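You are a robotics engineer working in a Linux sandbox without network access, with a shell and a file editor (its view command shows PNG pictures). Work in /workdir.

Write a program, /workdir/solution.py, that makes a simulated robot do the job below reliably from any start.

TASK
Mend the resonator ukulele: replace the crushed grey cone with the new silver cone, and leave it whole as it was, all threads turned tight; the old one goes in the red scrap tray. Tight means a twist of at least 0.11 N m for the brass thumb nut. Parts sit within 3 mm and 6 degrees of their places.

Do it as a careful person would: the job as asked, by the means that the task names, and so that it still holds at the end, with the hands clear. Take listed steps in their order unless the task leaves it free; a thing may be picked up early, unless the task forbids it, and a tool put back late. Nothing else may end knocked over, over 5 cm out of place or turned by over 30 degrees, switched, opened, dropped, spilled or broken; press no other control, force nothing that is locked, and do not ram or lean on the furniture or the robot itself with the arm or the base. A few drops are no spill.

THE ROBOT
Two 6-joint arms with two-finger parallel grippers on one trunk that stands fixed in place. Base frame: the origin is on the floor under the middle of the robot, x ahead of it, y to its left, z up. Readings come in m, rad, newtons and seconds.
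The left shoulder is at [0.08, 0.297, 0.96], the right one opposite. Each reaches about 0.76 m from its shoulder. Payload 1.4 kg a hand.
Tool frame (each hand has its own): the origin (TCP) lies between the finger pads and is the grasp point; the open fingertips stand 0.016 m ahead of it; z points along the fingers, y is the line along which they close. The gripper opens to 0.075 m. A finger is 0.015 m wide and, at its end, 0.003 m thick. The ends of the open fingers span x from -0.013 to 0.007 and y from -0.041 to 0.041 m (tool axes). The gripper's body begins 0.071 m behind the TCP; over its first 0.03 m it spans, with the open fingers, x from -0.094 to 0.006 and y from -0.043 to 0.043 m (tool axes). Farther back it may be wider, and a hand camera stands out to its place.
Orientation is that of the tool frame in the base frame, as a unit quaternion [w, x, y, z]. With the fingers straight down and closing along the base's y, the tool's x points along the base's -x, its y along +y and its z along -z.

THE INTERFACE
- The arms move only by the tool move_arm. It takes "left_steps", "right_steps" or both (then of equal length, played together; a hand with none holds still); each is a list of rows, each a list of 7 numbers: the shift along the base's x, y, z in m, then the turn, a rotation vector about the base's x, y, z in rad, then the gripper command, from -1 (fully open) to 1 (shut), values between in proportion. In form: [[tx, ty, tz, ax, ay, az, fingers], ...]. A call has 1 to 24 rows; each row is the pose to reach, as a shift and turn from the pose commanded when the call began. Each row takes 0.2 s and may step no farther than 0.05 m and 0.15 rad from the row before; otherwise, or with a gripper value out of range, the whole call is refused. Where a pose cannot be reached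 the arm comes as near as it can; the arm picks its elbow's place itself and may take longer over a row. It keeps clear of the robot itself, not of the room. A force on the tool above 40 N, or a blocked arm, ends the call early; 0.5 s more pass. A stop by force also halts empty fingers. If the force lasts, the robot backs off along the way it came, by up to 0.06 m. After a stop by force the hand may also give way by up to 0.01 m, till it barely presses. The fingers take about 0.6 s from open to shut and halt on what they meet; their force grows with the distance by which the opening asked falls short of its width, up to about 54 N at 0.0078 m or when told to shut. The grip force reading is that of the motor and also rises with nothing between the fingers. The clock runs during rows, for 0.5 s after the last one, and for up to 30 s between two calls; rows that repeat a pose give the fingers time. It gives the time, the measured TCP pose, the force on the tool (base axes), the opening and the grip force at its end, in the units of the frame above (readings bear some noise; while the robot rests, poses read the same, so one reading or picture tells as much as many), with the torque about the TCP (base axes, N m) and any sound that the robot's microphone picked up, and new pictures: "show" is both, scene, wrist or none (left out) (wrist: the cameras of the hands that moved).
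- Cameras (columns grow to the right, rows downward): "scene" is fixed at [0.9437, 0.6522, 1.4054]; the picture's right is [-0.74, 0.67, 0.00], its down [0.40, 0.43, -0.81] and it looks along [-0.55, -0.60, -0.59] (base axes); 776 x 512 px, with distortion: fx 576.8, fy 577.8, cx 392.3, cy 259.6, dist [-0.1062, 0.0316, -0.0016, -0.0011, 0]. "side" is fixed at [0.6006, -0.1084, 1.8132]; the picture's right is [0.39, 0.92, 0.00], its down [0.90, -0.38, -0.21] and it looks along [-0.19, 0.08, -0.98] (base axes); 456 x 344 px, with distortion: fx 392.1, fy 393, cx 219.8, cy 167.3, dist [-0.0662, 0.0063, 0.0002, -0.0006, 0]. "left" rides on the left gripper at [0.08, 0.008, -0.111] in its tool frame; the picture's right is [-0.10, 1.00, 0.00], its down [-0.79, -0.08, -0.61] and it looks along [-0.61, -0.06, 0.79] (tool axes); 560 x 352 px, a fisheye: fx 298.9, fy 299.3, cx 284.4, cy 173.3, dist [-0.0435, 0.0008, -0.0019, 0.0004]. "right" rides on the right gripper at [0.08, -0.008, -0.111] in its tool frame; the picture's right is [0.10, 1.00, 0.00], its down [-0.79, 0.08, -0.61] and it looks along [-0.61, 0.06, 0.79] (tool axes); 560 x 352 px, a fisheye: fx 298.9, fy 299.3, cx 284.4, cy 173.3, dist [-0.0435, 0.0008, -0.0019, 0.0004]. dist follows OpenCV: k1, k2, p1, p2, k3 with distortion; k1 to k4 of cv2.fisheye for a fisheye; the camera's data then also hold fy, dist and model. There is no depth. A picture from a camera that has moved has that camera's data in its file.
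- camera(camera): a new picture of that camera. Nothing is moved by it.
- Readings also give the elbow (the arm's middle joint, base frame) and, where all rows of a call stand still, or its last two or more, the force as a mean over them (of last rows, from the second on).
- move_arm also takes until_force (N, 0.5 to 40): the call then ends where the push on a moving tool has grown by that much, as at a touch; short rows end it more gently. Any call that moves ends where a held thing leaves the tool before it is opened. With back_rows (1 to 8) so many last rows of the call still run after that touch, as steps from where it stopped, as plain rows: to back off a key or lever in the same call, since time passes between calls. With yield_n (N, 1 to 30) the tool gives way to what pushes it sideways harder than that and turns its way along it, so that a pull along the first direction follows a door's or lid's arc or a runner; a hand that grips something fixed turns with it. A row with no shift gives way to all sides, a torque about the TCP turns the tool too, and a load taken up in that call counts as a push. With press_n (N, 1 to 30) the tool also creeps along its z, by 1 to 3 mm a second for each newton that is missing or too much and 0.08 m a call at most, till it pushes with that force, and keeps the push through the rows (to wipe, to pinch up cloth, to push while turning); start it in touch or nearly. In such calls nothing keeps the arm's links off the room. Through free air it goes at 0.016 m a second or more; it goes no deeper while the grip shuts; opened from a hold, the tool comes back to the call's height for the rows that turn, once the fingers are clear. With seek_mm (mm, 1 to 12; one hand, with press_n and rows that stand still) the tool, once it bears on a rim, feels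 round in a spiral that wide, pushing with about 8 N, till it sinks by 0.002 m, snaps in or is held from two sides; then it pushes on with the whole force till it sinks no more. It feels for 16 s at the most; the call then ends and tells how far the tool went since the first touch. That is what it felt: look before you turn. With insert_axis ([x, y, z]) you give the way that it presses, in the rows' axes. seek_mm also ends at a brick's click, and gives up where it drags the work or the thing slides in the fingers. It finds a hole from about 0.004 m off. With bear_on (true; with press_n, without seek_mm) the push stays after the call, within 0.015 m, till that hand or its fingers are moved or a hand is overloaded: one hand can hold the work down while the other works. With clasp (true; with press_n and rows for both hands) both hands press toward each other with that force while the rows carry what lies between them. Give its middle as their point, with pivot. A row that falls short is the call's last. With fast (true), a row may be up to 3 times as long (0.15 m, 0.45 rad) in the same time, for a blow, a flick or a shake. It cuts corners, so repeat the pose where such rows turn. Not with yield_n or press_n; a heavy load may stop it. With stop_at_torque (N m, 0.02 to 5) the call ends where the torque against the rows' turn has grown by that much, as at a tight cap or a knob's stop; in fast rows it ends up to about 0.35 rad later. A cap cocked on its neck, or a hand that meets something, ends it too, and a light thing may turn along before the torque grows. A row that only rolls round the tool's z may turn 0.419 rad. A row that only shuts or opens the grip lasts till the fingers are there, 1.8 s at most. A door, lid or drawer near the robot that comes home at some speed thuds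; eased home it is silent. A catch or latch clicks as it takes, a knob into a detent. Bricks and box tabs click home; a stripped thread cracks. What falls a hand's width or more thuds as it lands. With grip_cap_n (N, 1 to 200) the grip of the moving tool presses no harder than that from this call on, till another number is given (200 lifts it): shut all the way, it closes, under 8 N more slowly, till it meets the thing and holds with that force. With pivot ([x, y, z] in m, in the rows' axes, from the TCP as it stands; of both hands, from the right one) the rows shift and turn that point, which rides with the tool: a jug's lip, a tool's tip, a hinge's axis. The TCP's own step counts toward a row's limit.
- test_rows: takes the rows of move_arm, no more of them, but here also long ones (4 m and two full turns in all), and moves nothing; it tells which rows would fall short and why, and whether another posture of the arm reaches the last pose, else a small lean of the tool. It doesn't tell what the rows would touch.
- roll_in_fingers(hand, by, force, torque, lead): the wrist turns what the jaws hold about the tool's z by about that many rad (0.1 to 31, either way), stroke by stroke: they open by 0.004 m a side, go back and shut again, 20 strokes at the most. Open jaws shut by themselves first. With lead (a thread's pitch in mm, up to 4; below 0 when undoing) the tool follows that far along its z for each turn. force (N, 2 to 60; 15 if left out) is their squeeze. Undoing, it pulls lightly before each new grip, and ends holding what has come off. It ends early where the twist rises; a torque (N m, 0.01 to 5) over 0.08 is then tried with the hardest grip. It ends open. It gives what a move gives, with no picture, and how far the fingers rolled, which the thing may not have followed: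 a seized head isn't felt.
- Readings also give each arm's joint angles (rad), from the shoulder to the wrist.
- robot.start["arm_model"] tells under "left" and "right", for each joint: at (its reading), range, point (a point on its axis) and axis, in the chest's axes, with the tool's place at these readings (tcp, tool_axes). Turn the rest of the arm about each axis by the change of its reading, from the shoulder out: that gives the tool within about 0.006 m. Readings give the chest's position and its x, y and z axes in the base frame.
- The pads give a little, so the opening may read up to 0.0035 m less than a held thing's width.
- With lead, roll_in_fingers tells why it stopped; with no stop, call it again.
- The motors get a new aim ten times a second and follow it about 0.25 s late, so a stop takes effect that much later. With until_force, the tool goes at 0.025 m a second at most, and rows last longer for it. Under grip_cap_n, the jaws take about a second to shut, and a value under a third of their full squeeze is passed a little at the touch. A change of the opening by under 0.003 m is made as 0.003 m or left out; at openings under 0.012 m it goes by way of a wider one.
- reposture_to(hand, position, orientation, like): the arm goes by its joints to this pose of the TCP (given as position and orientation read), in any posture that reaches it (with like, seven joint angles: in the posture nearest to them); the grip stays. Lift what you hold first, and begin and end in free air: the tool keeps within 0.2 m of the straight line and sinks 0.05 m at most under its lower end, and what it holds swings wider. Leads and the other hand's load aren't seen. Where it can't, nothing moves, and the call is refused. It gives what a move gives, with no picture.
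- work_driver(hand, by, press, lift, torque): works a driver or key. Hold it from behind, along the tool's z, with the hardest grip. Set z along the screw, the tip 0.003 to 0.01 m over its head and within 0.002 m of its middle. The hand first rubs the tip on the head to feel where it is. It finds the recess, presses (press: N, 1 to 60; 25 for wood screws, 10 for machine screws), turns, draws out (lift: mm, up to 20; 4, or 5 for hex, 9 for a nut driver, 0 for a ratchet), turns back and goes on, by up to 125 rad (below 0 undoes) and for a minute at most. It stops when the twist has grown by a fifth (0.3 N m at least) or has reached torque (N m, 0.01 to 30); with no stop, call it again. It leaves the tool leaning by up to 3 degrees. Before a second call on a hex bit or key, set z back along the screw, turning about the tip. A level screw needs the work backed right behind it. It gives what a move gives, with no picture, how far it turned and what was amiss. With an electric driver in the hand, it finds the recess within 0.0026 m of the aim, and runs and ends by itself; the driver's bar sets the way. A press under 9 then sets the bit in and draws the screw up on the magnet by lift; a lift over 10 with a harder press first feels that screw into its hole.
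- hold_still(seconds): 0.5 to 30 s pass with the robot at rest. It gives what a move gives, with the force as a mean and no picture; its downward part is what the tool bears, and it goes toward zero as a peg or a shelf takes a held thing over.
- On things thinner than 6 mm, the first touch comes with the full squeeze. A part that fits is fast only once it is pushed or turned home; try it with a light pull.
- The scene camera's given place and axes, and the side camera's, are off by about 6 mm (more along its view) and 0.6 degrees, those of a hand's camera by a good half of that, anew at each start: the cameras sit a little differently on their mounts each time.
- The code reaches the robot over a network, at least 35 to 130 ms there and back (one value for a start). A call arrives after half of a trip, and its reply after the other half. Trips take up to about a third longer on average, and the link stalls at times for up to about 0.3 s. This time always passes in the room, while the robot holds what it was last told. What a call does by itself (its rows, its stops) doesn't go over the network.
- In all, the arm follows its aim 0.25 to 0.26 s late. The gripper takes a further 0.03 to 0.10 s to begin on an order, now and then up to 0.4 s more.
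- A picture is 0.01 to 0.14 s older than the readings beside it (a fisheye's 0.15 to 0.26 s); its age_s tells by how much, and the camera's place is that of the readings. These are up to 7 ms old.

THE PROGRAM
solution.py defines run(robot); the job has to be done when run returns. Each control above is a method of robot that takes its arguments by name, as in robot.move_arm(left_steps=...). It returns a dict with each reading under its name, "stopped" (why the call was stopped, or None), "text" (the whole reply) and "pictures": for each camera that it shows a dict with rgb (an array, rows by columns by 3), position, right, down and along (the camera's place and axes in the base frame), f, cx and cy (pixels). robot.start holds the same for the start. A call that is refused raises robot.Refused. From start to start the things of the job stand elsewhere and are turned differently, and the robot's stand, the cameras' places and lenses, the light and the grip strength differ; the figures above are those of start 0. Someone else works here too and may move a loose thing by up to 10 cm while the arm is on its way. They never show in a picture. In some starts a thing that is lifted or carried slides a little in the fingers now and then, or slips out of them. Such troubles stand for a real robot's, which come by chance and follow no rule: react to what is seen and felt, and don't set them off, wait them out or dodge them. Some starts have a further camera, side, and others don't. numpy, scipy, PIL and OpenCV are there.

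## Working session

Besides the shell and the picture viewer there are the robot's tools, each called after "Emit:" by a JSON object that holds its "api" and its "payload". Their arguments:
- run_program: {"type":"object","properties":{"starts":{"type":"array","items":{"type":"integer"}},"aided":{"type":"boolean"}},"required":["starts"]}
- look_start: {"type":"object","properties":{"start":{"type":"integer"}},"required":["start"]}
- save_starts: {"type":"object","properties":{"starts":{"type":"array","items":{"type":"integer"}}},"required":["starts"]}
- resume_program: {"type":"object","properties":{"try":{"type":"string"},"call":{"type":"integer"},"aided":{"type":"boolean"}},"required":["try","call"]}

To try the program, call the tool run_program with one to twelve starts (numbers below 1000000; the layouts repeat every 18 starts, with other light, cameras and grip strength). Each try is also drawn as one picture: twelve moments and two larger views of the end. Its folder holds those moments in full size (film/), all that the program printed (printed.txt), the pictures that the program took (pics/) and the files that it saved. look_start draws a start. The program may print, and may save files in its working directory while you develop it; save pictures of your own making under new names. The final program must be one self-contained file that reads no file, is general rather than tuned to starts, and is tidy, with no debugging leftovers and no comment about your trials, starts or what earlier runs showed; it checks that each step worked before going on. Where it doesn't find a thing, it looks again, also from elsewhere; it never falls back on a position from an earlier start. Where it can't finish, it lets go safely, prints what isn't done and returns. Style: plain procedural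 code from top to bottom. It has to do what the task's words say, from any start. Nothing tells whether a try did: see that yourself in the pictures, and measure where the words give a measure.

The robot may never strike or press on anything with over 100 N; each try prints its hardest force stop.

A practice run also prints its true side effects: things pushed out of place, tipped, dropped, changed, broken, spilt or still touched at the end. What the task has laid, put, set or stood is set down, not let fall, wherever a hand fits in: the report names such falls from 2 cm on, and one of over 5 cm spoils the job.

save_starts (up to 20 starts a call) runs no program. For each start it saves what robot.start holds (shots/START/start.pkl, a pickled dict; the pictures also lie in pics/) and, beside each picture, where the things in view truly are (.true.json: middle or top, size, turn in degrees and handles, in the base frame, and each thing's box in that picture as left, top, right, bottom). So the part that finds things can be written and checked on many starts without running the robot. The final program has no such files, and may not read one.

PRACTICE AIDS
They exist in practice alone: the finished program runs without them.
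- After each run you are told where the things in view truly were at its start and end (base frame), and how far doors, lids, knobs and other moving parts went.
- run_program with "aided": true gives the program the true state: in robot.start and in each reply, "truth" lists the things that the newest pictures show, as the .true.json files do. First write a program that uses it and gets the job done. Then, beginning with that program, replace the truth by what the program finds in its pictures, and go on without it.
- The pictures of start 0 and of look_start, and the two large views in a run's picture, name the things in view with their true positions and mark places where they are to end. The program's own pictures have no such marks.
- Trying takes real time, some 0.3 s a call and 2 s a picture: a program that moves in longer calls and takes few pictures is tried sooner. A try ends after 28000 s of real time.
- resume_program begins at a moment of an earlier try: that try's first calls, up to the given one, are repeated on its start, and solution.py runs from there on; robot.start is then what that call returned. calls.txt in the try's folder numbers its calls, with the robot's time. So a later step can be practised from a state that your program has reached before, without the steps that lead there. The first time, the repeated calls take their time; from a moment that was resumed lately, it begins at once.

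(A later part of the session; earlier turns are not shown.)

```bash
cd /workdir; cat src/e_move.py src/y_run.py src/z_dev.py; cat build.py
```

```text
# ---------------------------------------------------------------- moving

CRUISE = DECK + 72 * MM
TIP = np.array([0, 0, 16 * MM])
BEAM_FRONT, BEAM_TOP = 0.172, 0.865


def bearing(arm, point):
    x, y = point[:2] - arm.pivots[0, :2]
    return np.arctan2(y, x)


def heading_of(tool):
    return np.arctan2(-tool[0, 1], tool[1, 1])


def pinch_pose(point, heading, tilt):
    """The tool's pose for gripping what stands over point, with the fingertips' lowest corner at its height."""
    x = 6 * MM * min(tilt / 0.9, 1)
    return hand_pose(point + UP * (6 * MM - x) * np.sin(tilt), heading, tilt, TIP + [x, 0, 0])


def at_cruise(tool):
    return raised(tool, max(0, CRUISE - apply(tool, TIP)[2]))


def in_reach(arm, tool, spare=1):
    """Whether the arm gets there, for a plan with something to spare, and its camera keeps off its shoulder."""
    from_base = [norm(pose[:2, 3] - arm.pivots[0, :2]) for pose in (tool, tool @ arm.mount)]
    if from_base[0] > 0.75 or from_base[1] < 0.1 + 0.01 * spare:
        return False
    angles, margin = to_read(arm, tool)[1], 0.01 + 0.06 * spare
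    return angles is not None and angles[2] > 0.33 + 0.36 * spare and \
        (angles > arm.limits[:, 0] + margin).all() and (angles < arm.limits[:, 1] - margin).all()


def play(arm, reads, openings, **options):
    """Run one call's rows, which go through these read poses at these finger openings."""
    rows = [[*(read[:3, 3] - arm.aim[:3, 3]).tolist(), *rotvec(read[:3, :3] @ arm.aim[:3, :3].T).tolist(),
             float(1 - opening / 0.0375)] for read, opening in zip(reads, openings)]
    take_reading(arm, arm.robot.move_arm(**{arm.side + '_steps': rows}, **options))
    arm.opening, arm.aim = openings[-1], reads[-1]
    stopped, off = arm.reply['stopped'], untwist(inv(arm.aim) @ arm.read)
    off = max(norm(off[:3]), 0.15 * norm(off[3:]))
    if stopped or off > (4 if 'out of reach' in arm.reply['text'] else 20) * MM:
        arm.aim = arm.read
    if stopped and 'stop_at_torque' not in options or not stopped and off > 20 * MM:
        raise Trouble(stopped or 'the arm did not get where it was sent')


def follow(arm, poses, openings=None, look=False, **options):
    """Go through true poses, a row for each or as many as the rows' limits ask; with look, take a picture there."""
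    pace = 3 if options.get('fast') else 1
    reads, gaps, angles = [arm.aim], [], arm.angles
    for pose, opening in zip(poses, openings or [arm.opening] * len(poses)):
        solved = to_read(arm, pose, angles)[1]
        angles = angles if solved is None else solved
        read, last = inv(correction(arm, angles, arm.errors)) @ pose, reads[-1]
        shift, spin = read[:3, 3] - last[:3, 3], rotvec(read[:3, :3] @ last[:3, :3].T)
        count = int(max(norm(shift) / 0.048, norm(spin) / 0.148) / pace) + 1
        reads += [rigid(rot(spin * k) @ last[:3, :3], last[:3, 3] + shift * k)
                  for k in np.linspace(0, 1, count + 1)[1:]]
        gaps += [opening] * count
    reads, gaps = reads[1:] + reads[-1:] * 2 * look, gaps + gaps[-1:] * 2 * look
    while len(reads) > 24:
        play(arm, reads[:20], gaps[:20], **options)
        reads, gaps = reads[20:], gaps[20:]
    play(arm, reads, gaps, **options, **({'show': 'wrist'} if look else {}))


def aimed_pose(arm):
    return correction(arm, arm.angles, arm.errors) @ arm.aim


def sweep_round(arm, start, end, step=0.04):
    """Poses from start to end that swing round the arm's base and turn the hand through its forward heading."""
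    ends = []
    for tool in (start, end):
        angle, heading = bearing(arm, tool[:3, 3]), heading_of(tool)
        ends.append([norm(tool[:2, 3] - arm.pivots[0, :2]), angle, tool[2, 3], wrap(heading - angle),
                     *rotvec(tool[:3, :3] @ hand_pose(UP, heading, 0)[:3, :3].T) @ rot(UP * heading)])
    change = np.subtract(ends[1], ends[0])
    length = norm([change[0], change[1] * max(ends[0][0], ends[1][0]), change[2]])
    count = int(max(length / step, norm([change[1] + change[3], *change[4:6]]) / 0.135, abs(change[3]) / 0.2)) + 1
    poses = []
    for radius, angle, z, swing, *lean in np.linspace(*ends, count + 1)[1:]:
        place = [*arm.pivots[0, :2] + radius * np.array([np.cos(angle), np.sin(angle)]), z]
        poses.append(rigid(rot(UP * (angle + swing)) @ rot(lean) @ np.diag([-1.0, 1.0, -1.0]), place))
    return poses


def move(arm, tool, step=0.03, **options):
    follow(arm, sweep_round(arm, aimed_pose(arm), tool, step), **options)


def travel(arm, tool, **options):
    """Go to a pose by way of a height at which the hand and its load clear everything on the table."""
    stops = [aimed_pose(arm), at_cruise(aimed_pose(arm)), at_cruise(tool), tool]
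    poses = [pose for start, end in zip(stops, stops[1:]) if not np.allclose(start, end, atol=2 * MM)
             for pose in sweep_round(arm, start, end)]
    follow(arm, poses or [tool], **options)


def nudge(arm, tool, look=False):
    """Go to a nearby pose, making up for how far the joints' friction holds the hand off its aim."""
    follow(arm, [tool @ inv(true_pose(arm)) @ aimed_pose(arm)] * (2 - look), look=look)


def settle(arm, tool):
    move(arm, tool, 0.015)
    nudge(arm, tool)


def set_fingers(arm, opening, **options):
    play(arm, [arm.aim] * 3, [opening] * 3, **options)


def park(arm):
    side = 1 if arm.side == 'left' else -1
    arm.opening = 0.075
    travel(arm, hand_pose(np.array([0.26, 0.45 * side, 0.95]), 0.6 * side, 10 * DEG))


# ---------------------------------------------------------------- the job

def look_over(job):
    """Find the body, the tray and the new cone, map the table, and keep a place free for the plate."""
    arm = job.left
    park(job.right)
    if not arm.ready:
        prepare_arm(job, arm)
    views = table_views(arm)
    seen = fixed_views(job)
    for thing in (job.tray, job.new_cone):
        if thing.pose is None:
            thing.pose = next(iter(likely_poses(job, seen + views, thing, [TABLE])), None)
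    if not job.new_cone.seated:
        locate(job, arm, job.new_cone)
    locate(job, arm, job.body)
    map_table(job, views)
    if job.plate.seated:
        job.kept = choose_grip(job, arm, job.plate, free_spots(job, arm, job.plate)).goal
    truth('cone', 'plate', 'tray')


def take_off(job, part):
    """Take a nut, the plate or the bridge off the body and set it on the table."""
    arm = job.left
    if not part.seated:
        locate(job, arm, part)
        if part.pose[2, 3] < TABLE + 15 * MM:
            return
    if part.seated and part.outline is NUT:
        unscrew(job, arm, part)
    else:
        if part is job.plate:
            travel(arm, look_pose(arm, job.kept[:3, 3], height=CRUISE + 0.03), look=True)
            check_spot(job, arm, part, job.kept)
        fetch(job, arm, part, lambda: free_spots(job, arm, part))
    set_aside(job, arm)


def tray_seat(job, arm):
    """The place for the crushed cone in the tray's frame: a little toward the arm from the middle of its floor."""
    x, y, _ = apply(inv(job.tray.pose), arm.pivots[0])
    return level(*np.clip([x / 40, y / 40], -8 * MM, 8 * MM), 4 * MM)


def in_tray(job):
    middle = (inv(job.tray.pose) @ job.old_cone.pose)[:3, 3]
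    return not job.old_cone.seated and abs(middle[:2]).max() < 23 * MM and middle[2] < 12 * MM


def scrap_old_cone(job):
    """Lay the crushed cone in the tray, with the arm that needs to lean less for it."""
    cone, leans = job.old_cone, {}
    if job.tray.pose is None:
        locate(job, job.left, job.tray)
    for arm in (job.left, job.right):
        try:
            grip = choose_grip(job, arm, cone, [job.tray.pose @ tray_seat(job, arm)])
            leans[arm.side] = max(grip.tilt, 35 * DEG) + 1 - grip.spare
        except Trouble:
            leans[arm.side] = np.inf
    arm, idle = (job.left, job.right) if leans['left'] < leans['right'] + DEG else (job.right, job.left)
    park(idle)
    if not arm.ready:
        prepare_arm(job, arm)
    locate(job, arm, job.tray)
    fetch(job, arm, cone, lambda: [job.tray.pose @ tray_seat(job, arm)])
    seat = bring_over(job, arm, job.tray, tray_seat(job, arm))
    lower_onto(arm, job.tray.pose @ seat)
    locate(job, arm, job.tray)
    if not (sight(job, arm, cone) and in_tray(job)):
        raise Trouble('the crushed cone does not lie in the tray')
    park(job.right)


def put_back(job, part):
    """Seat the new cone, the bridge or the plate in the body, and check by a picture that it sits right."""
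    arm, body, keyed = job.left, job.body, bool(part.period)
    fetch(job, arm, part, lambda: [body.pose @ part.seat], keyed)
    press_home(job, arm, bring_over(job, arm, body, part.seat, keyed))
    release(arm)
    sight(job, arm, body)
    seat = body.pose @ part.seat
    outline, spread = (HUB, freedom(2, 0.2, 0.01, 0.01)) if part is job.new_cone else (part.outline, freedom(2, 2, 1, 2))
    found = fit(hand_view(arm), outline, seat, spread, (6, 4, 2, 2))
    off = untwist(inv(seat) @ found.pose)
    note('seated', part.name, round(found.share, 2), pose=found.pose, was=seat)
    if found.share < 0.5 or norm(off[:3]) > 3 * MM or norm(off[3:]) > 4 * DEG:
        raise Trouble(f'the {part.name} does not sit right')
    part.seated = True
    place(job, body, body.pose)
    if part is job.new_cone:
        job.bridge.seat[:2, 3] = off[:2]


def finish(job):
    park(job.left)
    park(job.right)


def list_steps(job):
    return [('look over the table', look_over),
            *[(f'take off thumb nut {k + 1}', take_off, nut) for k, nut in enumerate(job.nuts)],
            ('take off the cover plate', take_off, job.plate),
            ('take off the bridge', take_off, job.bridge),
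            ('lay the crushed cone in the tray', scrap_old_cone),
            ('seat the new cone', put_back, job.new_cone),
            ('put the bridge back', put_back, job.bridge),
            ('put the cover plate back', put_back, job.plate),
            *[(f'screw on thumb nut {k + 1}', screw_on, nut) for k, nut in enumerate(job.nuts)],
            ('draw the hands back', finish)]


def attempt(job, step, *parts):
    """Do a step; after a mishap, free the hands, look the table over and do the step afresh."""
    for tries in range(4):
        try:
            if tries:
                let_go(job)
                look_over(job)
            return step(job, *parts)
        except (Trouble, job.robot.Refused) as trouble:
            note('TROUBLE', trouble)
            if tries == 3:
                raise


def run(robot):
    job = make_job(robot)
    steps = list_steps(job)
    for k, (_, step, *parts) in enumerate(steps):
        try:
            attempt(job, step, *parts)
        except (Trouble, robot.Refused) as trouble:
            print(f'Stopped: {trouble}. Not done:', '; '.join(words for words, *_ in steps[k:]))
            let_go(job)
            return


# ================================================================ development only
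import pickle, time, sys
np.set_printoptions(precision=1, suppress=True, linewidth=170)
REC = None
def mmdeg(T): x = untwist(T); return np.r_[x[:3] * 1e3, np.degrees(x[3:])].round(1)
def note(*a, pose=None, was=None):
    s = ' '.join(map(str, a))
    if pose is not None: s += ' ' + str(mmdeg(pose if was is None else inv(was) @ pose))
    print('  #%d t%.0f' % (len(REC.log) - 1, REC.clock) if REC else '', s)
def truth(*names):
    r = next((r for _, _, r in REC.log[::-1] if r.get('truth')), {})
    out = []
    for t in r.get('truth', []):
        if any(n in t['name'] for n in names): out.append(' '.join(map(str, (t['name'].split()[-1], t.get('centre'), t.get('yaw'), t.get('tilt') or '', t.get('foot_top_z')[0]))))
    if out: print('        TRUE', ' | '.join(out))
def packed(r):
    return {**r, 'pictures': {n: {**{k: v for k, v in p.items() if k != 'rgb'}, 'png': cv2.imencode('.png', p['rgb'])[1]} for n, p in r.get('pictures', {}).items()}}
class Rec:
    def __init__(s, robot): s._r = robot; s.start = robot.start; s.Refused = robot.Refused; s.log = [('start', {}, robot.start)]; s.clock = 0
    def __getattr__(s, n):
        f = getattr(s._r, n)
        def g(**kw):
            try: r = f(**kw)
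            except s.Refused as e:
                print('REFUSED', n, e); s.log.append((n, kw, {'refused': str(e)})); raise
            s.log.append((n, kw, packed(r))); s.clock = r.get('clock', s.clock)
            ex = [l for l in r['text'].split('\n') if not l.startswith(('left_', 'right_', 'clock', 'chest', 'left joints', 'right joints'))]
            if r.get('stopped') or (ex and n != 'camera'): print('  #%d t%.0f' % (len(s.log) - 1, s.clock), 'REPLY', r.get('stopped'), ex)
            return r
        return g
    def dump(s):
        for n, kw, r in s.log:
            for p in r.get('pictures', {}).values():
                if 'rgb' in p: p['png'] = cv2.imencode('.png', p.pop('rgb'))[1]
        pickle.dump(s.log, open('log.pkl', 'wb'))
def checkpoint(job, k):
    robot = job.robot; keep = (job.left.reply, job.right.reply)
    job.robot = job.left.robot = job.right.robot = job.left.reply = job.right.reply = None
    pickle.dump((len(robot.log) - 1, job), open('step%02d.pkl' % k, 'wb'))
    job.robot = job.left.robot = job.right.robot = robot; job.left.reply, job.right.reply = keep
def load_log(run):
    log = pickle.load(open(f'/workdir/runs/{run}/log.pkl', 'rb'))
    for n, kw, r in log:
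        for p in r.get('pictures', {}).values():
            if 'png' in p: p['rgb'] = cv2.imdecode(p.pop('png'), 1)
    return log
def load_job(run, k, robot=None):
    call, job = pickle.load(open(f'/workdir/runs/{run}/step%02d.pkl' % k, 'rb')); log = load_log(run)[:call + 1]
    job.robot = job.left.robot = job.right.robot = robot
    job.left.reply = job.right.reply = next(r for _, _, r in log[::-1] if 'clock' in r)
    for p in job.parts: p.shut = max(0, p.width - 8 * MM); p.outline = next(o for o in (NUT, PLATE, BRIDGE, CONE, CRUSHED_CONE) if o.shape == p.outline.shape)
    if robot: robot.log[:] = log; robot.start = log[0][2]
    return job
def run(robot):
    global REC
    robot = REC = Rec(robot); t0 = time.time()
    import io; real_out = sys.stdout; buf = sys.stdout = io.StringIO()
    try:
        if RESUME:
            import glob
            def far(d):
                j = pickle.load(open(d + '/step%02d.pkl' % RESUME[1], 'rb'))[1]
                return norm(j.left.read[:3, 3] - robot.start['left_position']) + norm(j.right.read[:3, 3] - robot.start['right_position'])
            d = min((f.rsplit('/', 1)[0] for f in glob.glob(f'/workdir/runs/{RESUME[0]}*/step%02d.pkl' % RESUME[1])), key=far); print('resumed from', d, far(d))
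        job = load_job(d.split('/')[-1], RESUME[1], robot) if RESUME else make_job(robot)
        steps = list_steps(job); k = 90
        for k in range(RESUME[1] if RESUME else 0, min(LAST + 1, len(steps))):
            checkpoint(job, k); print('STEP', k, steps[k][0], 'call', len(robot.log) - 1, 't', robot.clock, 'real %.0f' % (time.time() - t0))
            try: attempt(job, *steps[k][1:]) if RETRY else steps[k][1](job, *steps[k][2:])
            except (Trouble, robot.Refused) as e:
                print('GAVE UP', e); RETRY and let_go(job); break
        else:
            checkpoint(job, k + 1); print('END call', len(robot.log) - 1, 't', robot.clock, 'real %.0f' % (time.time() - t0))
            try:
                if EXTRA: exec(open('/workdir/' + EXTRA).read(), {**globals(), 'job': job})
            except Exception as e:
                import traceback; traceback.print_exc(file=sys.stdout); print('GAVE extra', repr(e))
    finally:
        robot.dump(); sys.stdout = real_out; open('notes.txt', 'w').write(buf.getvalue())
        print('\n'.join(l[:150] for l in buf.getvalue().split('\n') if any(w in l for w in ('TROUBLE', 'GAVE', 'END', 'REFUSED'))))
"""build.py [dev] [last=N] [resume=run:step] [extra=file]"""
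import sys, glob, re
o = dict(a.split('=') if '=' in a else (a, 1) for a in sys.argv[1:])
s = ''.join(open(f).read() for f in sorted(glob.glob('/workdir/src/[a-y]_*.py')))
if 'dev' in o:
    r = o.get('resume'); r = (r.split(':')[0], int(r.split(':')[1])) if r else None
    s += open('/workdir/src/z_dev.py').read() + f"LAST = {o.get('last', 99)}\nRESUME = {r!r}\nRETRY = {'noretry' not in o}\nEXTRA = {o.get('extra')!r}\n"
    if r:
        import pickle
        for f in sorted(glob.glob(f'/workdir/runs/{r[0]}*/step%02d.pkl' % r[1])): print(f.split('/')[3], 'resume at call', pickle.load(open(f, 'rb'))[0])
else:
    s = re.sub(r'(?m)^ *(if [^:\n]*: )?(note|truth)\(.*\n', '', s)
compile(s, 'solution.py', 'exec'); open(o.get('out', '/workdir/solution.py'), 'w').write(s); print(s.count('\n'), 'lines')
```

```bash
cd /workdir; cat src/a_geom.py src/b_parts.py src/c_vision.py src/d_arm.py
```

```text
from types import SimpleNamespace

import cv2
import numpy as np
from numpy.linalg import inv, norm
from scipy.ndimage import map_coordinates
from scipy.optimize import least_squares
from scipy.spatial.transform import Rotation

MM = 0.001
DEG = np.pi / 180
UP = np.array([0.0, 0.0, 1.0])


class Trouble(Exception):
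    """A step could not be done."""


# ---------------------------------------------------------------- poses and cameras

def rigid(turn=np.eye(3), place=(0, 0, 0)):
    pose = np.eye(4)
    pose[:3, :3], pose[:3, 3] = turn, place
    return pose


def rot(vector):
    return cv2.Rodrigues(np.array(vector, float))[0]


def rotvec(turn):
    return Rotation.from_matrix(turn).as_rotvec()


def twist(x):
    return rigid(rot(x[3:6]), x[:3])


def untwist(pose):
    return np.r_[pose[:3, 3], rotvec(pose[:3, :3])]


def level(x, y, z, yaw=0.0):
    return rigid(rot(UP * yaw), (x, y, z))


def raised(pose, height):
    return level(0, 0, height) @ pose


def apply(pose, points):
    return np.asarray(points, float) @ pose[:3, :3].T + pose[:3, 3]


def yaw_of(pose):
    return np.arctan2(pose[1, 0], pose[0, 0])


def slant_of(pose):
    return np.arccos(np.clip(pose[2, 2], -1, 1))


def wrap(angle):
    return (angle + np.pi) % (2 * np.pi) - np.pi


def squared_up(axes):
    u, _, v = np.linalg.svd(axes)
    return u @ v


def camera_pose(picture):
    return rigid(squared_up(np.c_[picture['right'], picture['down'], picture['along']]), picture['position'])


def project(view, points):
    """Pixels of points given in the world."""
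    lens, k = view.lens, view.lens['dist']
    x, y, z = np.moveaxis((points - view.pose[:3, 3]) @ view.pose[:3, :3], -1, 0)
    if lens['model'] == 'fisheye':
        r = np.hypot(x, y) + 1e-12
        t = np.minimum(np.arctan2(r, z), 1.6)
        s = t * np.polyval([k[3], k[2], k[1], k[0], 1], t * t) / r
        u, v = x * s, y * s
    else:
        x, y = x / np.maximum(z, MM), y / np.maximum(z, MM)
        r2 = np.minimum(x * x + y * y, 1.5)
        s = np.polyval([k[4], k[1], k[0], 1], r2)
        u = x * s + 2 * k[2] * x * y + k[3] * (r2 + 2 * x * x)
        v = y * s + 2 * k[3] * x * y + k[2] * (r2 + 2 * y * y)
    return np.stack([lens['f'] * u + lens['cx'], lens['fy'] * v + lens['cy']], -1)


# ---------------------------------------------------------------- the parts' shapes
# An outline is rows of: point, direction along it, colour layer, the sign of that layer's rise outward,
# and from where the edge shows (1: from outside only, -1: from inside only, 0: from everywhere).

LIGHT, GREEN, YELLOW, TEAL, BRASS = range(5)
TABLE = 0.740
DECK = TABLE + 58 * MM


def ring(x, y, z, radius, count, layer, sign, arc=(0, 360)):
    a = np.interp(np.arange(count) + 0.5, [0, count], arc) * DEG
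    cos, sin, one = np.cos(a), np.sin(a), np.ones(count)
    return np.c_[(x + radius * cos) * MM, (y + radius * sin) * MM, z * MM * one, -sin, cos, 0 * one,
                 layer * one, sign * one, 0 * one]


def stroke(start, end, count, layer, sign):
    start, step = np.array(start, float), np.subtract(end, start)
    points = start + step * ((np.arange(count) + 0.5) / count)[:, None]
    return np.c_[points * MM, np.tile([*(step / norm(step)), layer, sign, 0], (count, 1))]


def prism(top, depth):
    """The silhouette of an upright wall that reaches depth millimetres down from the outline top."""
    return np.vstack([top + [0, 0, 0, 0, 0, 0, 0, 0, -1], top + [0, 0, -depth * MM, 0, 0, 0, 0, 0, 1]])


def box(x, y, z, spacing, layer, sign):
    corners = np.array([(x, -y, z), (x, y, z), (-x, y, z), (-x, -y, z), (x, -y, z)])
    return np.vstack([stroke(a, b, max(2, int(norm(b - a) / spacing)), layer, sign)
                      for a, b in zip(corners, corners[1:])])


def plate_dots():
    dots = []
    for radius, height, phase, size in ((64, 4.3, 0, 3.6), (52, 7.0, 7.5, 2.8), (41, 9.5, 0, 2.1)):
        for angle in (np.arange(24) * 15 + phase) * DEG:
            x, y = radius * np.cos(angle), radius * np.sin(angle)
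            if abs(x) > 12 or radius > 60:
                dots.append(ring(x, y, 0, size, 6, LIGHT, 1))
                dots[-1][:, 2] = height * MM - 0.225 * (norm(dots[-1][:, :2], axis=1) - radius * MM)
    return np.vstack(dots)


def finger_outline(gap):
    """The fingers' edges as the hand's camera sees them, in the tool's frame."""
    edges = []
    for side in (1, -1):
        for start, end, count in (((-9.6, 0, 12), (-33.0, 1.0, -15), 14), ((6, 6.4, -4), (6, 3.3, 13), 8),
                                  ((6, 17.7, -35), (6, 7.7, -11), 12), ((2, 0, 16), (-4, 0, 16), 3),
                                  ((6, 1.7, 16), (6, 0.7, 16), 1)):
            ends = [(x, side * (gap / MM / 2 + y), z) for x, y, z in (start, end)]
            edges.append(stroke(*ends, count, LIGHT, side))
    return np.vstack(edges)


def finger_blocks(gap):
    """Convex blocks that hold the fingers and the front of the gripper, in the tool's frame."""
    tip = [(6, 0, 16), (6, 3, 16), (-6, 0, 16), (-6, 3, 16), (6, 0, -8), (6, 7, -8), (-27, 0, -8), (-27, 7, -8)]
    root = tip[4:] + [(6, 0, -55), (6, 26, -55), (-68, 0, -55), (-68, 26, -55)]
    blocks = [(np.array(block) * MM + [0, gap / 2, 0]) * [1, side, 1] for block in (tip, root) for side in (1, -1)]
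    return blocks + [np.array([(x, y, z) for x in (6, -94) for y in (-60, 0, 60) for z in (-56, -100)]) * MM]


def mound(radius, top_radius, height):
    """Two rings of points that enclose a round part."""
    return ring(0, 0, 0, radius, 24, 0, 0)[:, :3], ring(0, 0, height, top_radius, 24, 0, 0)[:, :3]


# The body's frame is on its deck, in the middle of the well, x toward the neck; the seated plate shares it.
STUDS = [(85 * np.cos(a * DEG), 85 * np.sin(a * DEG)) for a in (180, 50, -50)]
SOUND_HOLES = np.vstack([ring(130, y, 0.2, 11, 24, LIGHT, 1) for y in (38, -38)])
RIM = np.vstack([ring(0, 0, -1, 99.3, 48, TEAL, -1, (55, 305)), ring(102, 0, -1, 71.1, 12, TEAL, -1, (15, 95)),
                 ring(102, 0, -1, 71.1, 12, TEAL, -1, (-95, -15))])
SIDES = prism(RIM, 56)
OPEN_BODY = np.vstack([SOUND_HOLES, SIDES[:len(RIM)], ring(0, 0, 0, 76.6, 96, TEAL, 1)])
BODY_HULL = (np.vstack([RIM[:, :3] - UP * 57 * MM, [173 * MM, 0, -58 * MM]]), RIM[:, :3] + UP * 11 * MM)

# A loose part's frame is in the middle of its underside; the plate's strap and the bridge's saddle run along y.
PLATE = np.vstack([plate_dots(), ring(0, 0, 1.7, 94.3, 72, GREEN, 1), ring(0, 0, 11.4, 27.7, 24, LIGHT, 1),
                   stroke((10, -20, 28), (10, 20, 28), 12, LIGHT, -1),
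                   stroke((-10, 20, 28), (-10, -20, 28), 12, LIGHT, -1),
                   *[ring(x, y, 1.7, 2.9, 10, LIGHT, 0) for x, y in STUDS]])
COVERED_BODY = np.vstack([PLATE, SOUND_HOLES])
NUT = np.vstack([prism(ring(0, 0, 8.8, 7.6, 32, BRASS, -1), 8.7), ring(0, 0, 9, 2.7, 12, LIGHT, 1)])
BRIDGE = np.vstack([prism(ring(0, 0, 7.7, 22, 48, LIGHT, 1), 7.4), box(1.9, 19, 16, 2, LIGHT, -1)])
HUB = ring(0, 0, 31, 11.8, 32, LIGHT, 0)
CONE = np.vstack([ring(0, 0, 0.5, 75.4, 96, GREEN, 1), ring(0, 0, 0.5, 70, 48, LIGHT, 0), HUB])
CRUSHED_CONE = np.vstack([ring(0, 0, 0.5, 75.4, 96, GREEN, 0), HUB])
TRAY = prism(box(97.5, 97.5, 28, 6, GREEN, 1), 27)
TRAY_HULL = tuple(box(99, 99, z, 6, 0, 0)[:, :3] for z in (0, 28))


# ---------------------------------------------------------------- finding outlines in pictures

def make_view(picture, pose):
    """A picture split into colour contrasts, with the camera's pose and the pixels that may be used."""
    rgb = cv2.GaussianBlur(picture['rgb'].astype(np.float32), (0, 0), 0.6)
    r, g, b = np.moveaxis(rgb, -1, 0)
    layers = np.stack([(r + g + b) / 3, g - r, (r + g) / 2 - b, b - r, 120 * (r + g - 2 * b) / (r + g + 30)])
    scale = cv2.GaussianBlur(layers[LIGHT], (0, 0), 2) + 30
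    return SimpleNamespace(lens=picture, pose=pose, rgb=rgb, layers=layers, scale=scale,
                           clear=np.ones(r.shape, np.float32))


def hide(view, points, margin=3):
    """Leave out the part of the picture that a convex thing covers."""
    hull = cv2.convexHull(np.clip(project(view, points), -2000, 2000).round().astype(np.int32))
    cv2.fillConvexPoly(view.clear, hull, 0)
    cv2.polylines(view.clear, [hull], True, 0, 2 * margin)


def sample(image, pixels):
    return map_coordinates(image, [pixels[..., 1], pixels[..., 0]], order=1)


def showing(view, shape, pose):
    """Which points of an outline show from the side on which the camera is."""
    toward = apply(inv(pose), view.pose[:3, 3]) - shape[:, :3]
    return shape[:, 8] * (toward[:, 0] * shape[:, 4] - toward[:, 1] * shape[:, 3]) >= 0


def top_down(view, images, middle, half, cell):
    """Images laid flat on the level plane through middle; rows run along y, columns along x."""
    steps = np.arange(-half, half + 1) * cell
    x, y = np.meshgrid(middle[0] + steps, middle[1] + steps)
    pixels = project(view, np.stack([x, y, np.full_like(x, middle[2])], -1)).astype(np.float32)
    return [cv2.remap(image, pixels[..., 0], pixels[..., 1], cv2.INTER_LINEAR) for image in images]


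def search(view, shape, guess, reach, turns=(0.0,), cell=MM, count=1):
    """Slide an outline over the plane of its guessed pose: the best (score, pose) pairs."""
    eye = view.pose[:3, 3]
    plane = apply(guess, shape[:, :3])[:, 2].mean()
    size = int(1.3 * norm(shape[:, :2], axis=1).max() / cell) + 12
    span = int(reach / cell) + 1
    middle = np.r_[guess[:2, 3], plane]
    clear, scale, *layers = top_down(view, [view.clear, view.scale, *view.layers], middle, size + span, cell)
    clear = cv2.erode(clear, np.ones((5, 5)))
    slopes = {}
    for layer in np.unique(shape[:, 6]).astype(int):
        flat = cv2.GaussianBlur(layers[layer], (0, 0), 1.0)
        slope = (cv2.Sobel(flat, -1, 1, 0) + 1j * cv2.Sobel(flat, -1, 0, 1)) / np.maximum(scale, 1)
        slopes[layer] = clear * slope / (abs(slope) + 0.15)
    best, best_turn = np.full((2 * span + 1,) * 2, -1.0), np.zeros((2 * span + 1,) * 2)
    for turn in turns:
        pose = guess @ level(0, 0, 0, turn)
        points, along = apply(pose, shape[:, :3]), shape[:, 3:6] @ pose[:3, :3].T
        shown = showing(view, shape, pose)
        points = eye + (points - eye) * ((plane - eye[2]) / (points[:, 2] - eye[2]))[:, None]
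        column, row = np.clip(((points - middle)[:, :2] / cell).round().astype(int) + size, 0, 2 * size).T
        outward = along[:, 1] - 1j * along[:, 0]
        score = 0
        for layer, slope in slopes.items():
            for signed in (True, False):
                chosen = shown & (shape[:, 6] == layer) & ((shape[:, 7] != 0) == signed)
                if chosen.any():
                    stencil = np.zeros((2 * size + 1,) * 2, complex)
                    np.add.at(stencil, (row[chosen], column[chosen]),
                              (outward * shape[:, 7] if signed else outward ** 2)[chosen])
                    field = slope if signed else slope ** 2 / (abs(slope) + 1e-9)
                    for part in (np.real, np.imag):
                        score = score + cv2.matchTemplate(np.float32(part(field)), np.float32(part(stencil)),
                                                          cv2.TM_CCORR) / shown.sum()
        best_turn[score > best] = turn
        best = np.maximum(best, score)
    found = []
    for _ in range(count):
        row, column = np.unravel_index(best.argmax(), best.shape)
        shift = level((column - span) * cell, (row - span) * cell, 0)
        found.append((best[row, column], shift @ guess @ level(0, 0, 0, best_turn[row, column])))
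        cv2.circle(best, (int(column), int(row)), 5, -1, -1)
    return found


def find_edges(view, shape, pose, width):
    """Across each point of an outline, the strongest fitting edge within width pixels."""
    points = apply(pose, shape[:, :3])
    pixels = project(view, points)
    along = project(view, points + 0.1 * MM * shape[:, 3:6] @ pose[:3, :3].T) - pixels
    across = np.c_[-along[:, 1], along[:, 0]] / (norm(along, axis=1)[:, None] + 1e-12)
    steps = np.arange(-width - 1, width + 1.01, 0.25)
    track = pixels[:, None] + across[:, None] * steps[:, None]
    profile = np.zeros(track.shape[:2])
    for layer in np.unique(shape[:, 6]).astype(int):
        profile[shape[:, 6] == layer] = sample(view.layers[layer], track[shape[:, 6] == layer])
    rise = profile[:, 8:] - profile[:, :-8]
    rise = np.where(shape[:, 7:8] == 0, abs(rise), rise * shape[:, 7:8])
    peak, each = rise.argmax(1), np.arange(len(shape))
    inner = np.clip(peak, 1, rise.shape[1] - 2)
    a, b, c = rise[each, inner - 1], rise[each, inner], rise[each, inner + 1]
    offset = steps[4:-4][inner] + 0.25 * np.clip(0.5 * (a - c) / (a - 2 * b + c - 1e-9), -1, 1)
    visible = (sample(view.clear, track[:, [0, len(steps) // 2, -1]]) > 0.99).all(1) & showing(view, shape, pose)
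    strong = visible & (peak == inner) & (b > 0.045 * sample(view.scale, pixels))
    return pixels + across * offset[:, None], across, visible, strong


def fit(view, shape, start, spread, widths=(5, 3, 2, 2), guess=None):
    """Fit an outline's pose to the edges in a view, near guess as far as spread says.

    Gives the pose, its doubt, how many of the outline's points lie on an edge, and their share of the visible ones.
    """
    guess = start if guess is None else guess
    x = untwist(inv(guess) @ start) / spread

    def misses(x):
        return ((project(view, apply(guess @ twist(x * spread), shape[:, :3])) - edge) * across).sum(1)[strong]

    for width in widths:
        edge, across, visible, strong = find_edges(view, shape, guess @ twist(x * spread), width)
        for _ in range(4):
            miss = misses(x)
            slope = np.stack([(misses(x + 1e-3 * step) - miss) / 1e-3 for step in np.eye(6)], 1)
            weight = 2 / (1 + (miss / (0.25 * width)) ** 2)
            doubt = inv(slope.T * weight @ slope + np.eye(6))
            x = x - doubt @ (slope.T @ (weight * miss) + x)
    hits = int((abs(misses(x)) < 1).sum())
    return SimpleNamespace(pose=guess @ twist(x * spread), doubt=np.sqrt(np.diag(doubt)) * spread,
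                           hits=hits, share=hits / max(16, visible.sum()))


def best_of(fits):
    """The first of some fits, unless a later one is clearly better; the rest is left untried after a very good one."""
    best = None
    for found in fits:
        if best is None or found.hits > 1.12 * best.hits + 2:
            best = found
        if best.share > 0.85:
            break
    return best


def freedom(slide, rise, slant, turn):
    """Spread of a fit: millimetres along and above the thing's plane, degrees of slant and turn."""
    return np.array([slide * MM, slide * MM, rise * MM, slant * DEG, slant * DEG, turn * DEG])


# ---------------------------------------------------------------- the arms: read pose and true pose

JOINTS = [0, 1, 3, 4, 5, 6]


def make_arm(robot, side):
    start, model = robot.start, robot.start['arm_model'][side]
    chest = rigid(squared_up(np.array(start['chest axes']).T), start['chest position'])
    axes = np.array(model['axis'])[JOINTS] @ chest[:3, :3].T
    arm = SimpleNamespace(robot=robot, side=side, axes=axes / norm(axes, axis=1)[:, None],
                          pivots=apply(chest, np.array(model['point'])[JOINTS]),
                          zero=np.array(model['at'])[JOINTS], limits=np.array(model['range'])[JOINTS],
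                          tool=chest @ rigid(squared_up(np.array(model['tool_axes']).T), model['tcp']),
                          errors=np.zeros(len(ERROR_SPREAD)), opening=0.075, load=None, held=None, ready=False)
    take_reading(arm, start)
    arm.aim = arm.read
    arm.mount = arm.given_mount = inv(arm.read) @ camera_pose(start['pictures'][side])
    return arm


def take_reading(arm, reply):
    w, x, y, z = reply[arm.side + '_orientation']
    arm.reply = reply
    arm.read = rigid(Rotation.from_quat([x, y, z, w]).as_matrix(), reply[arm.side + '_position'])
    arm.angles = np.array(reply[arm.side + '_joint angles'])[JOINTS]
    arm.gap = reply[arm.side + '_finger_gap']


def chain(arm, angles):
    """The tool's pose, and the joints' axes and pivots, at these joint angles."""
    pose, axes, pivots = np.eye(4), np.zeros((6, 3)), np.zeros((6, 3))
    for j in range(6):
        axes[j], pivots[j] = pose[:3, :3] @ arm.axes[j], apply(pose, arm.pivots[j])
        turn = rot(arm.axes[j] * (angles[j] - arm.zero[j]))
        pose = pose @ rigid(turn, arm.pivots[j] - turn @ arm.pivots[j])
    return pose @ arm.tool, axes, pivots


def joint_angles(arm, pose, seed=None):
    """Joint angles that give a read pose, elbow up; None beyond the arm's reach."""
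    if seed is None:
        wrist = apply(pose, [-0.044, 0, -0.2]) - arm.pivots[0]
        bearing = np.arctan2(wrist[1], wrist[0])
        roll = wrap(np.arctan2(-pose[0, 1], pose[1, 1]) - bearing)
        seed = [bearing * arm.axes[0, 2], 0.7, 1.3, 1.0, np.pi / 2, roll * np.sign(arm.axes[5, 2])]
    angles = np.array(seed, float)
    for _ in range(25):
        tool, axes, pivots = chain(arm, angles)
        miss = np.r_[pose[:3, 3] - tool[:3, 3], 0.2 * cv2.Rodrigues(pose[:3, :3] @ tool[:3, :3].T)[0].ravel()]
        if norm(miss) < 0.02 * MM:
            return angles
        slope = np.r_[np.cross(axes, tool[:3, 3] - pivots).T, 0.2 * axes.T]
        step = np.linalg.solve(slope.T @ slope + 1e-6 * np.eye(6), slope.T @ miss)
        angles += step * min(1, 0.4 / abs(step).max())
        angles[2] = max(angles[2], 0.3)
    return None


# Errors of an arm: six joint offsets, the sag of three joints under the arm's weight, and a height.
ERROR_SPREAD = np.array([0.01, 0.03, 0.03, 0.03, 0.03, 0.04, 0.03, 0.03, 0.05, 0.004])


def correction(arm, angles, errors):
    """What takes the read pose to the true one at these joint angles."""
    tool, axes, pivots = chain(arm, angles)
    lever = (axes * np.cross(apply(tool, [-0.044, 0, -0.15]) - pivots, -UP)).sum(1)
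    offsets = errors[:6] + np.r_[0, errors[6:9], 0, 0] * lever
    return level(0, 0, errors[9]) @ chain(arm, angles + offsets)[0] @ inv(tool)


def true_pose(arm):
    return correction(arm, arm.angles, arm.errors) @ arm.read


def to_read(arm, pose, seed=None):
    """The read pose and the joint angles at which the tool truly has this pose; None, None if there are none."""
    read = pose if seed is None else inv(correction(arm, seed, arm.errors)) @ pose
    for _ in range(2):
        seed = joint_angles(arm, read, seed)
        if seed is None:
            return None, None
        read = inv(correction(arm, seed, arm.errors)) @ pose
    return read, seed


def hand_pose(point, heading, tilt, pinch=(0, 0, 0)):
    """The tool's pose with its point pinch at point, the fingers leaning toward heading by tilt."""
    turn = rot(UP * heading) @ rot([0, -tilt, 0]) @ np.diag([-1.0, 1.0, -1.0])
    return rigid(turn, point - turn @ np.array(pinch, float))


def calibrate_mount(arm, picture):
    """Find the hand camera's place from the fingers in its picture."""
    view, outline = make_view(picture, arm.given_mount), finger_outline(arm.gap)
    sight = arm.given_mount[:3, 2]
    found = max((fit(view, outline, rigid(place=sight * depth * MM), freedom(10, 10, 0.3, 0.3),
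                     (16, 10, 6, 4, 2, 2), np.eye(4)) for depth in (-8, 0, 8)), key=lambda found: found.share)
    return inv(found.pose) @ arm.given_mount, found.share


def hand_view(arm, hide_fingers=True):
    """The newest picture of the hand's camera."""
    tool = true_pose(arm)
    view = make_view(arm.reply['pictures'][arm.side], tool @ arm.mount)
    for block in finger_blocks(arm.gap) if hide_fingers else ():
        hide(view, apply(tool, block))
    return view


def calibrate_arm(arm, sightings):
    """Fit the arm's errors to sightings of the level body: joint angles, read pose, its pose from the tool, doubt."""
    def misses(x):
        body, rows = level(x[0], x[1], DECK, x[2]), [x[3:]]
        for angles, read, seen, doubt in sightings:
            off = untwist(inv(body) @ correction(arm, angles, x[3:] * ERROR_SPREAD) @ read @ seen)
            rows.append(off / np.hypot(freedom(0.6, 0.4, 0.15, 0.15), 2 * doubt))
        return np.concatenate(rows)

    first = sightings[0][1] @ sightings[0][2]
    result = least_squares(misses, np.r_[first[:2, 3], yaw_of(first), arm.errors / ERROR_SPREAD],
                           loss='soft_l1', f_scale=2, x_scale='jac')
    arm.errors = result.x[3:] * ERROR_SPREAD
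    return level(*result.x[:2], DECK, result.x[2]), np.sqrt(np.mean(result.fun ** 2))
```

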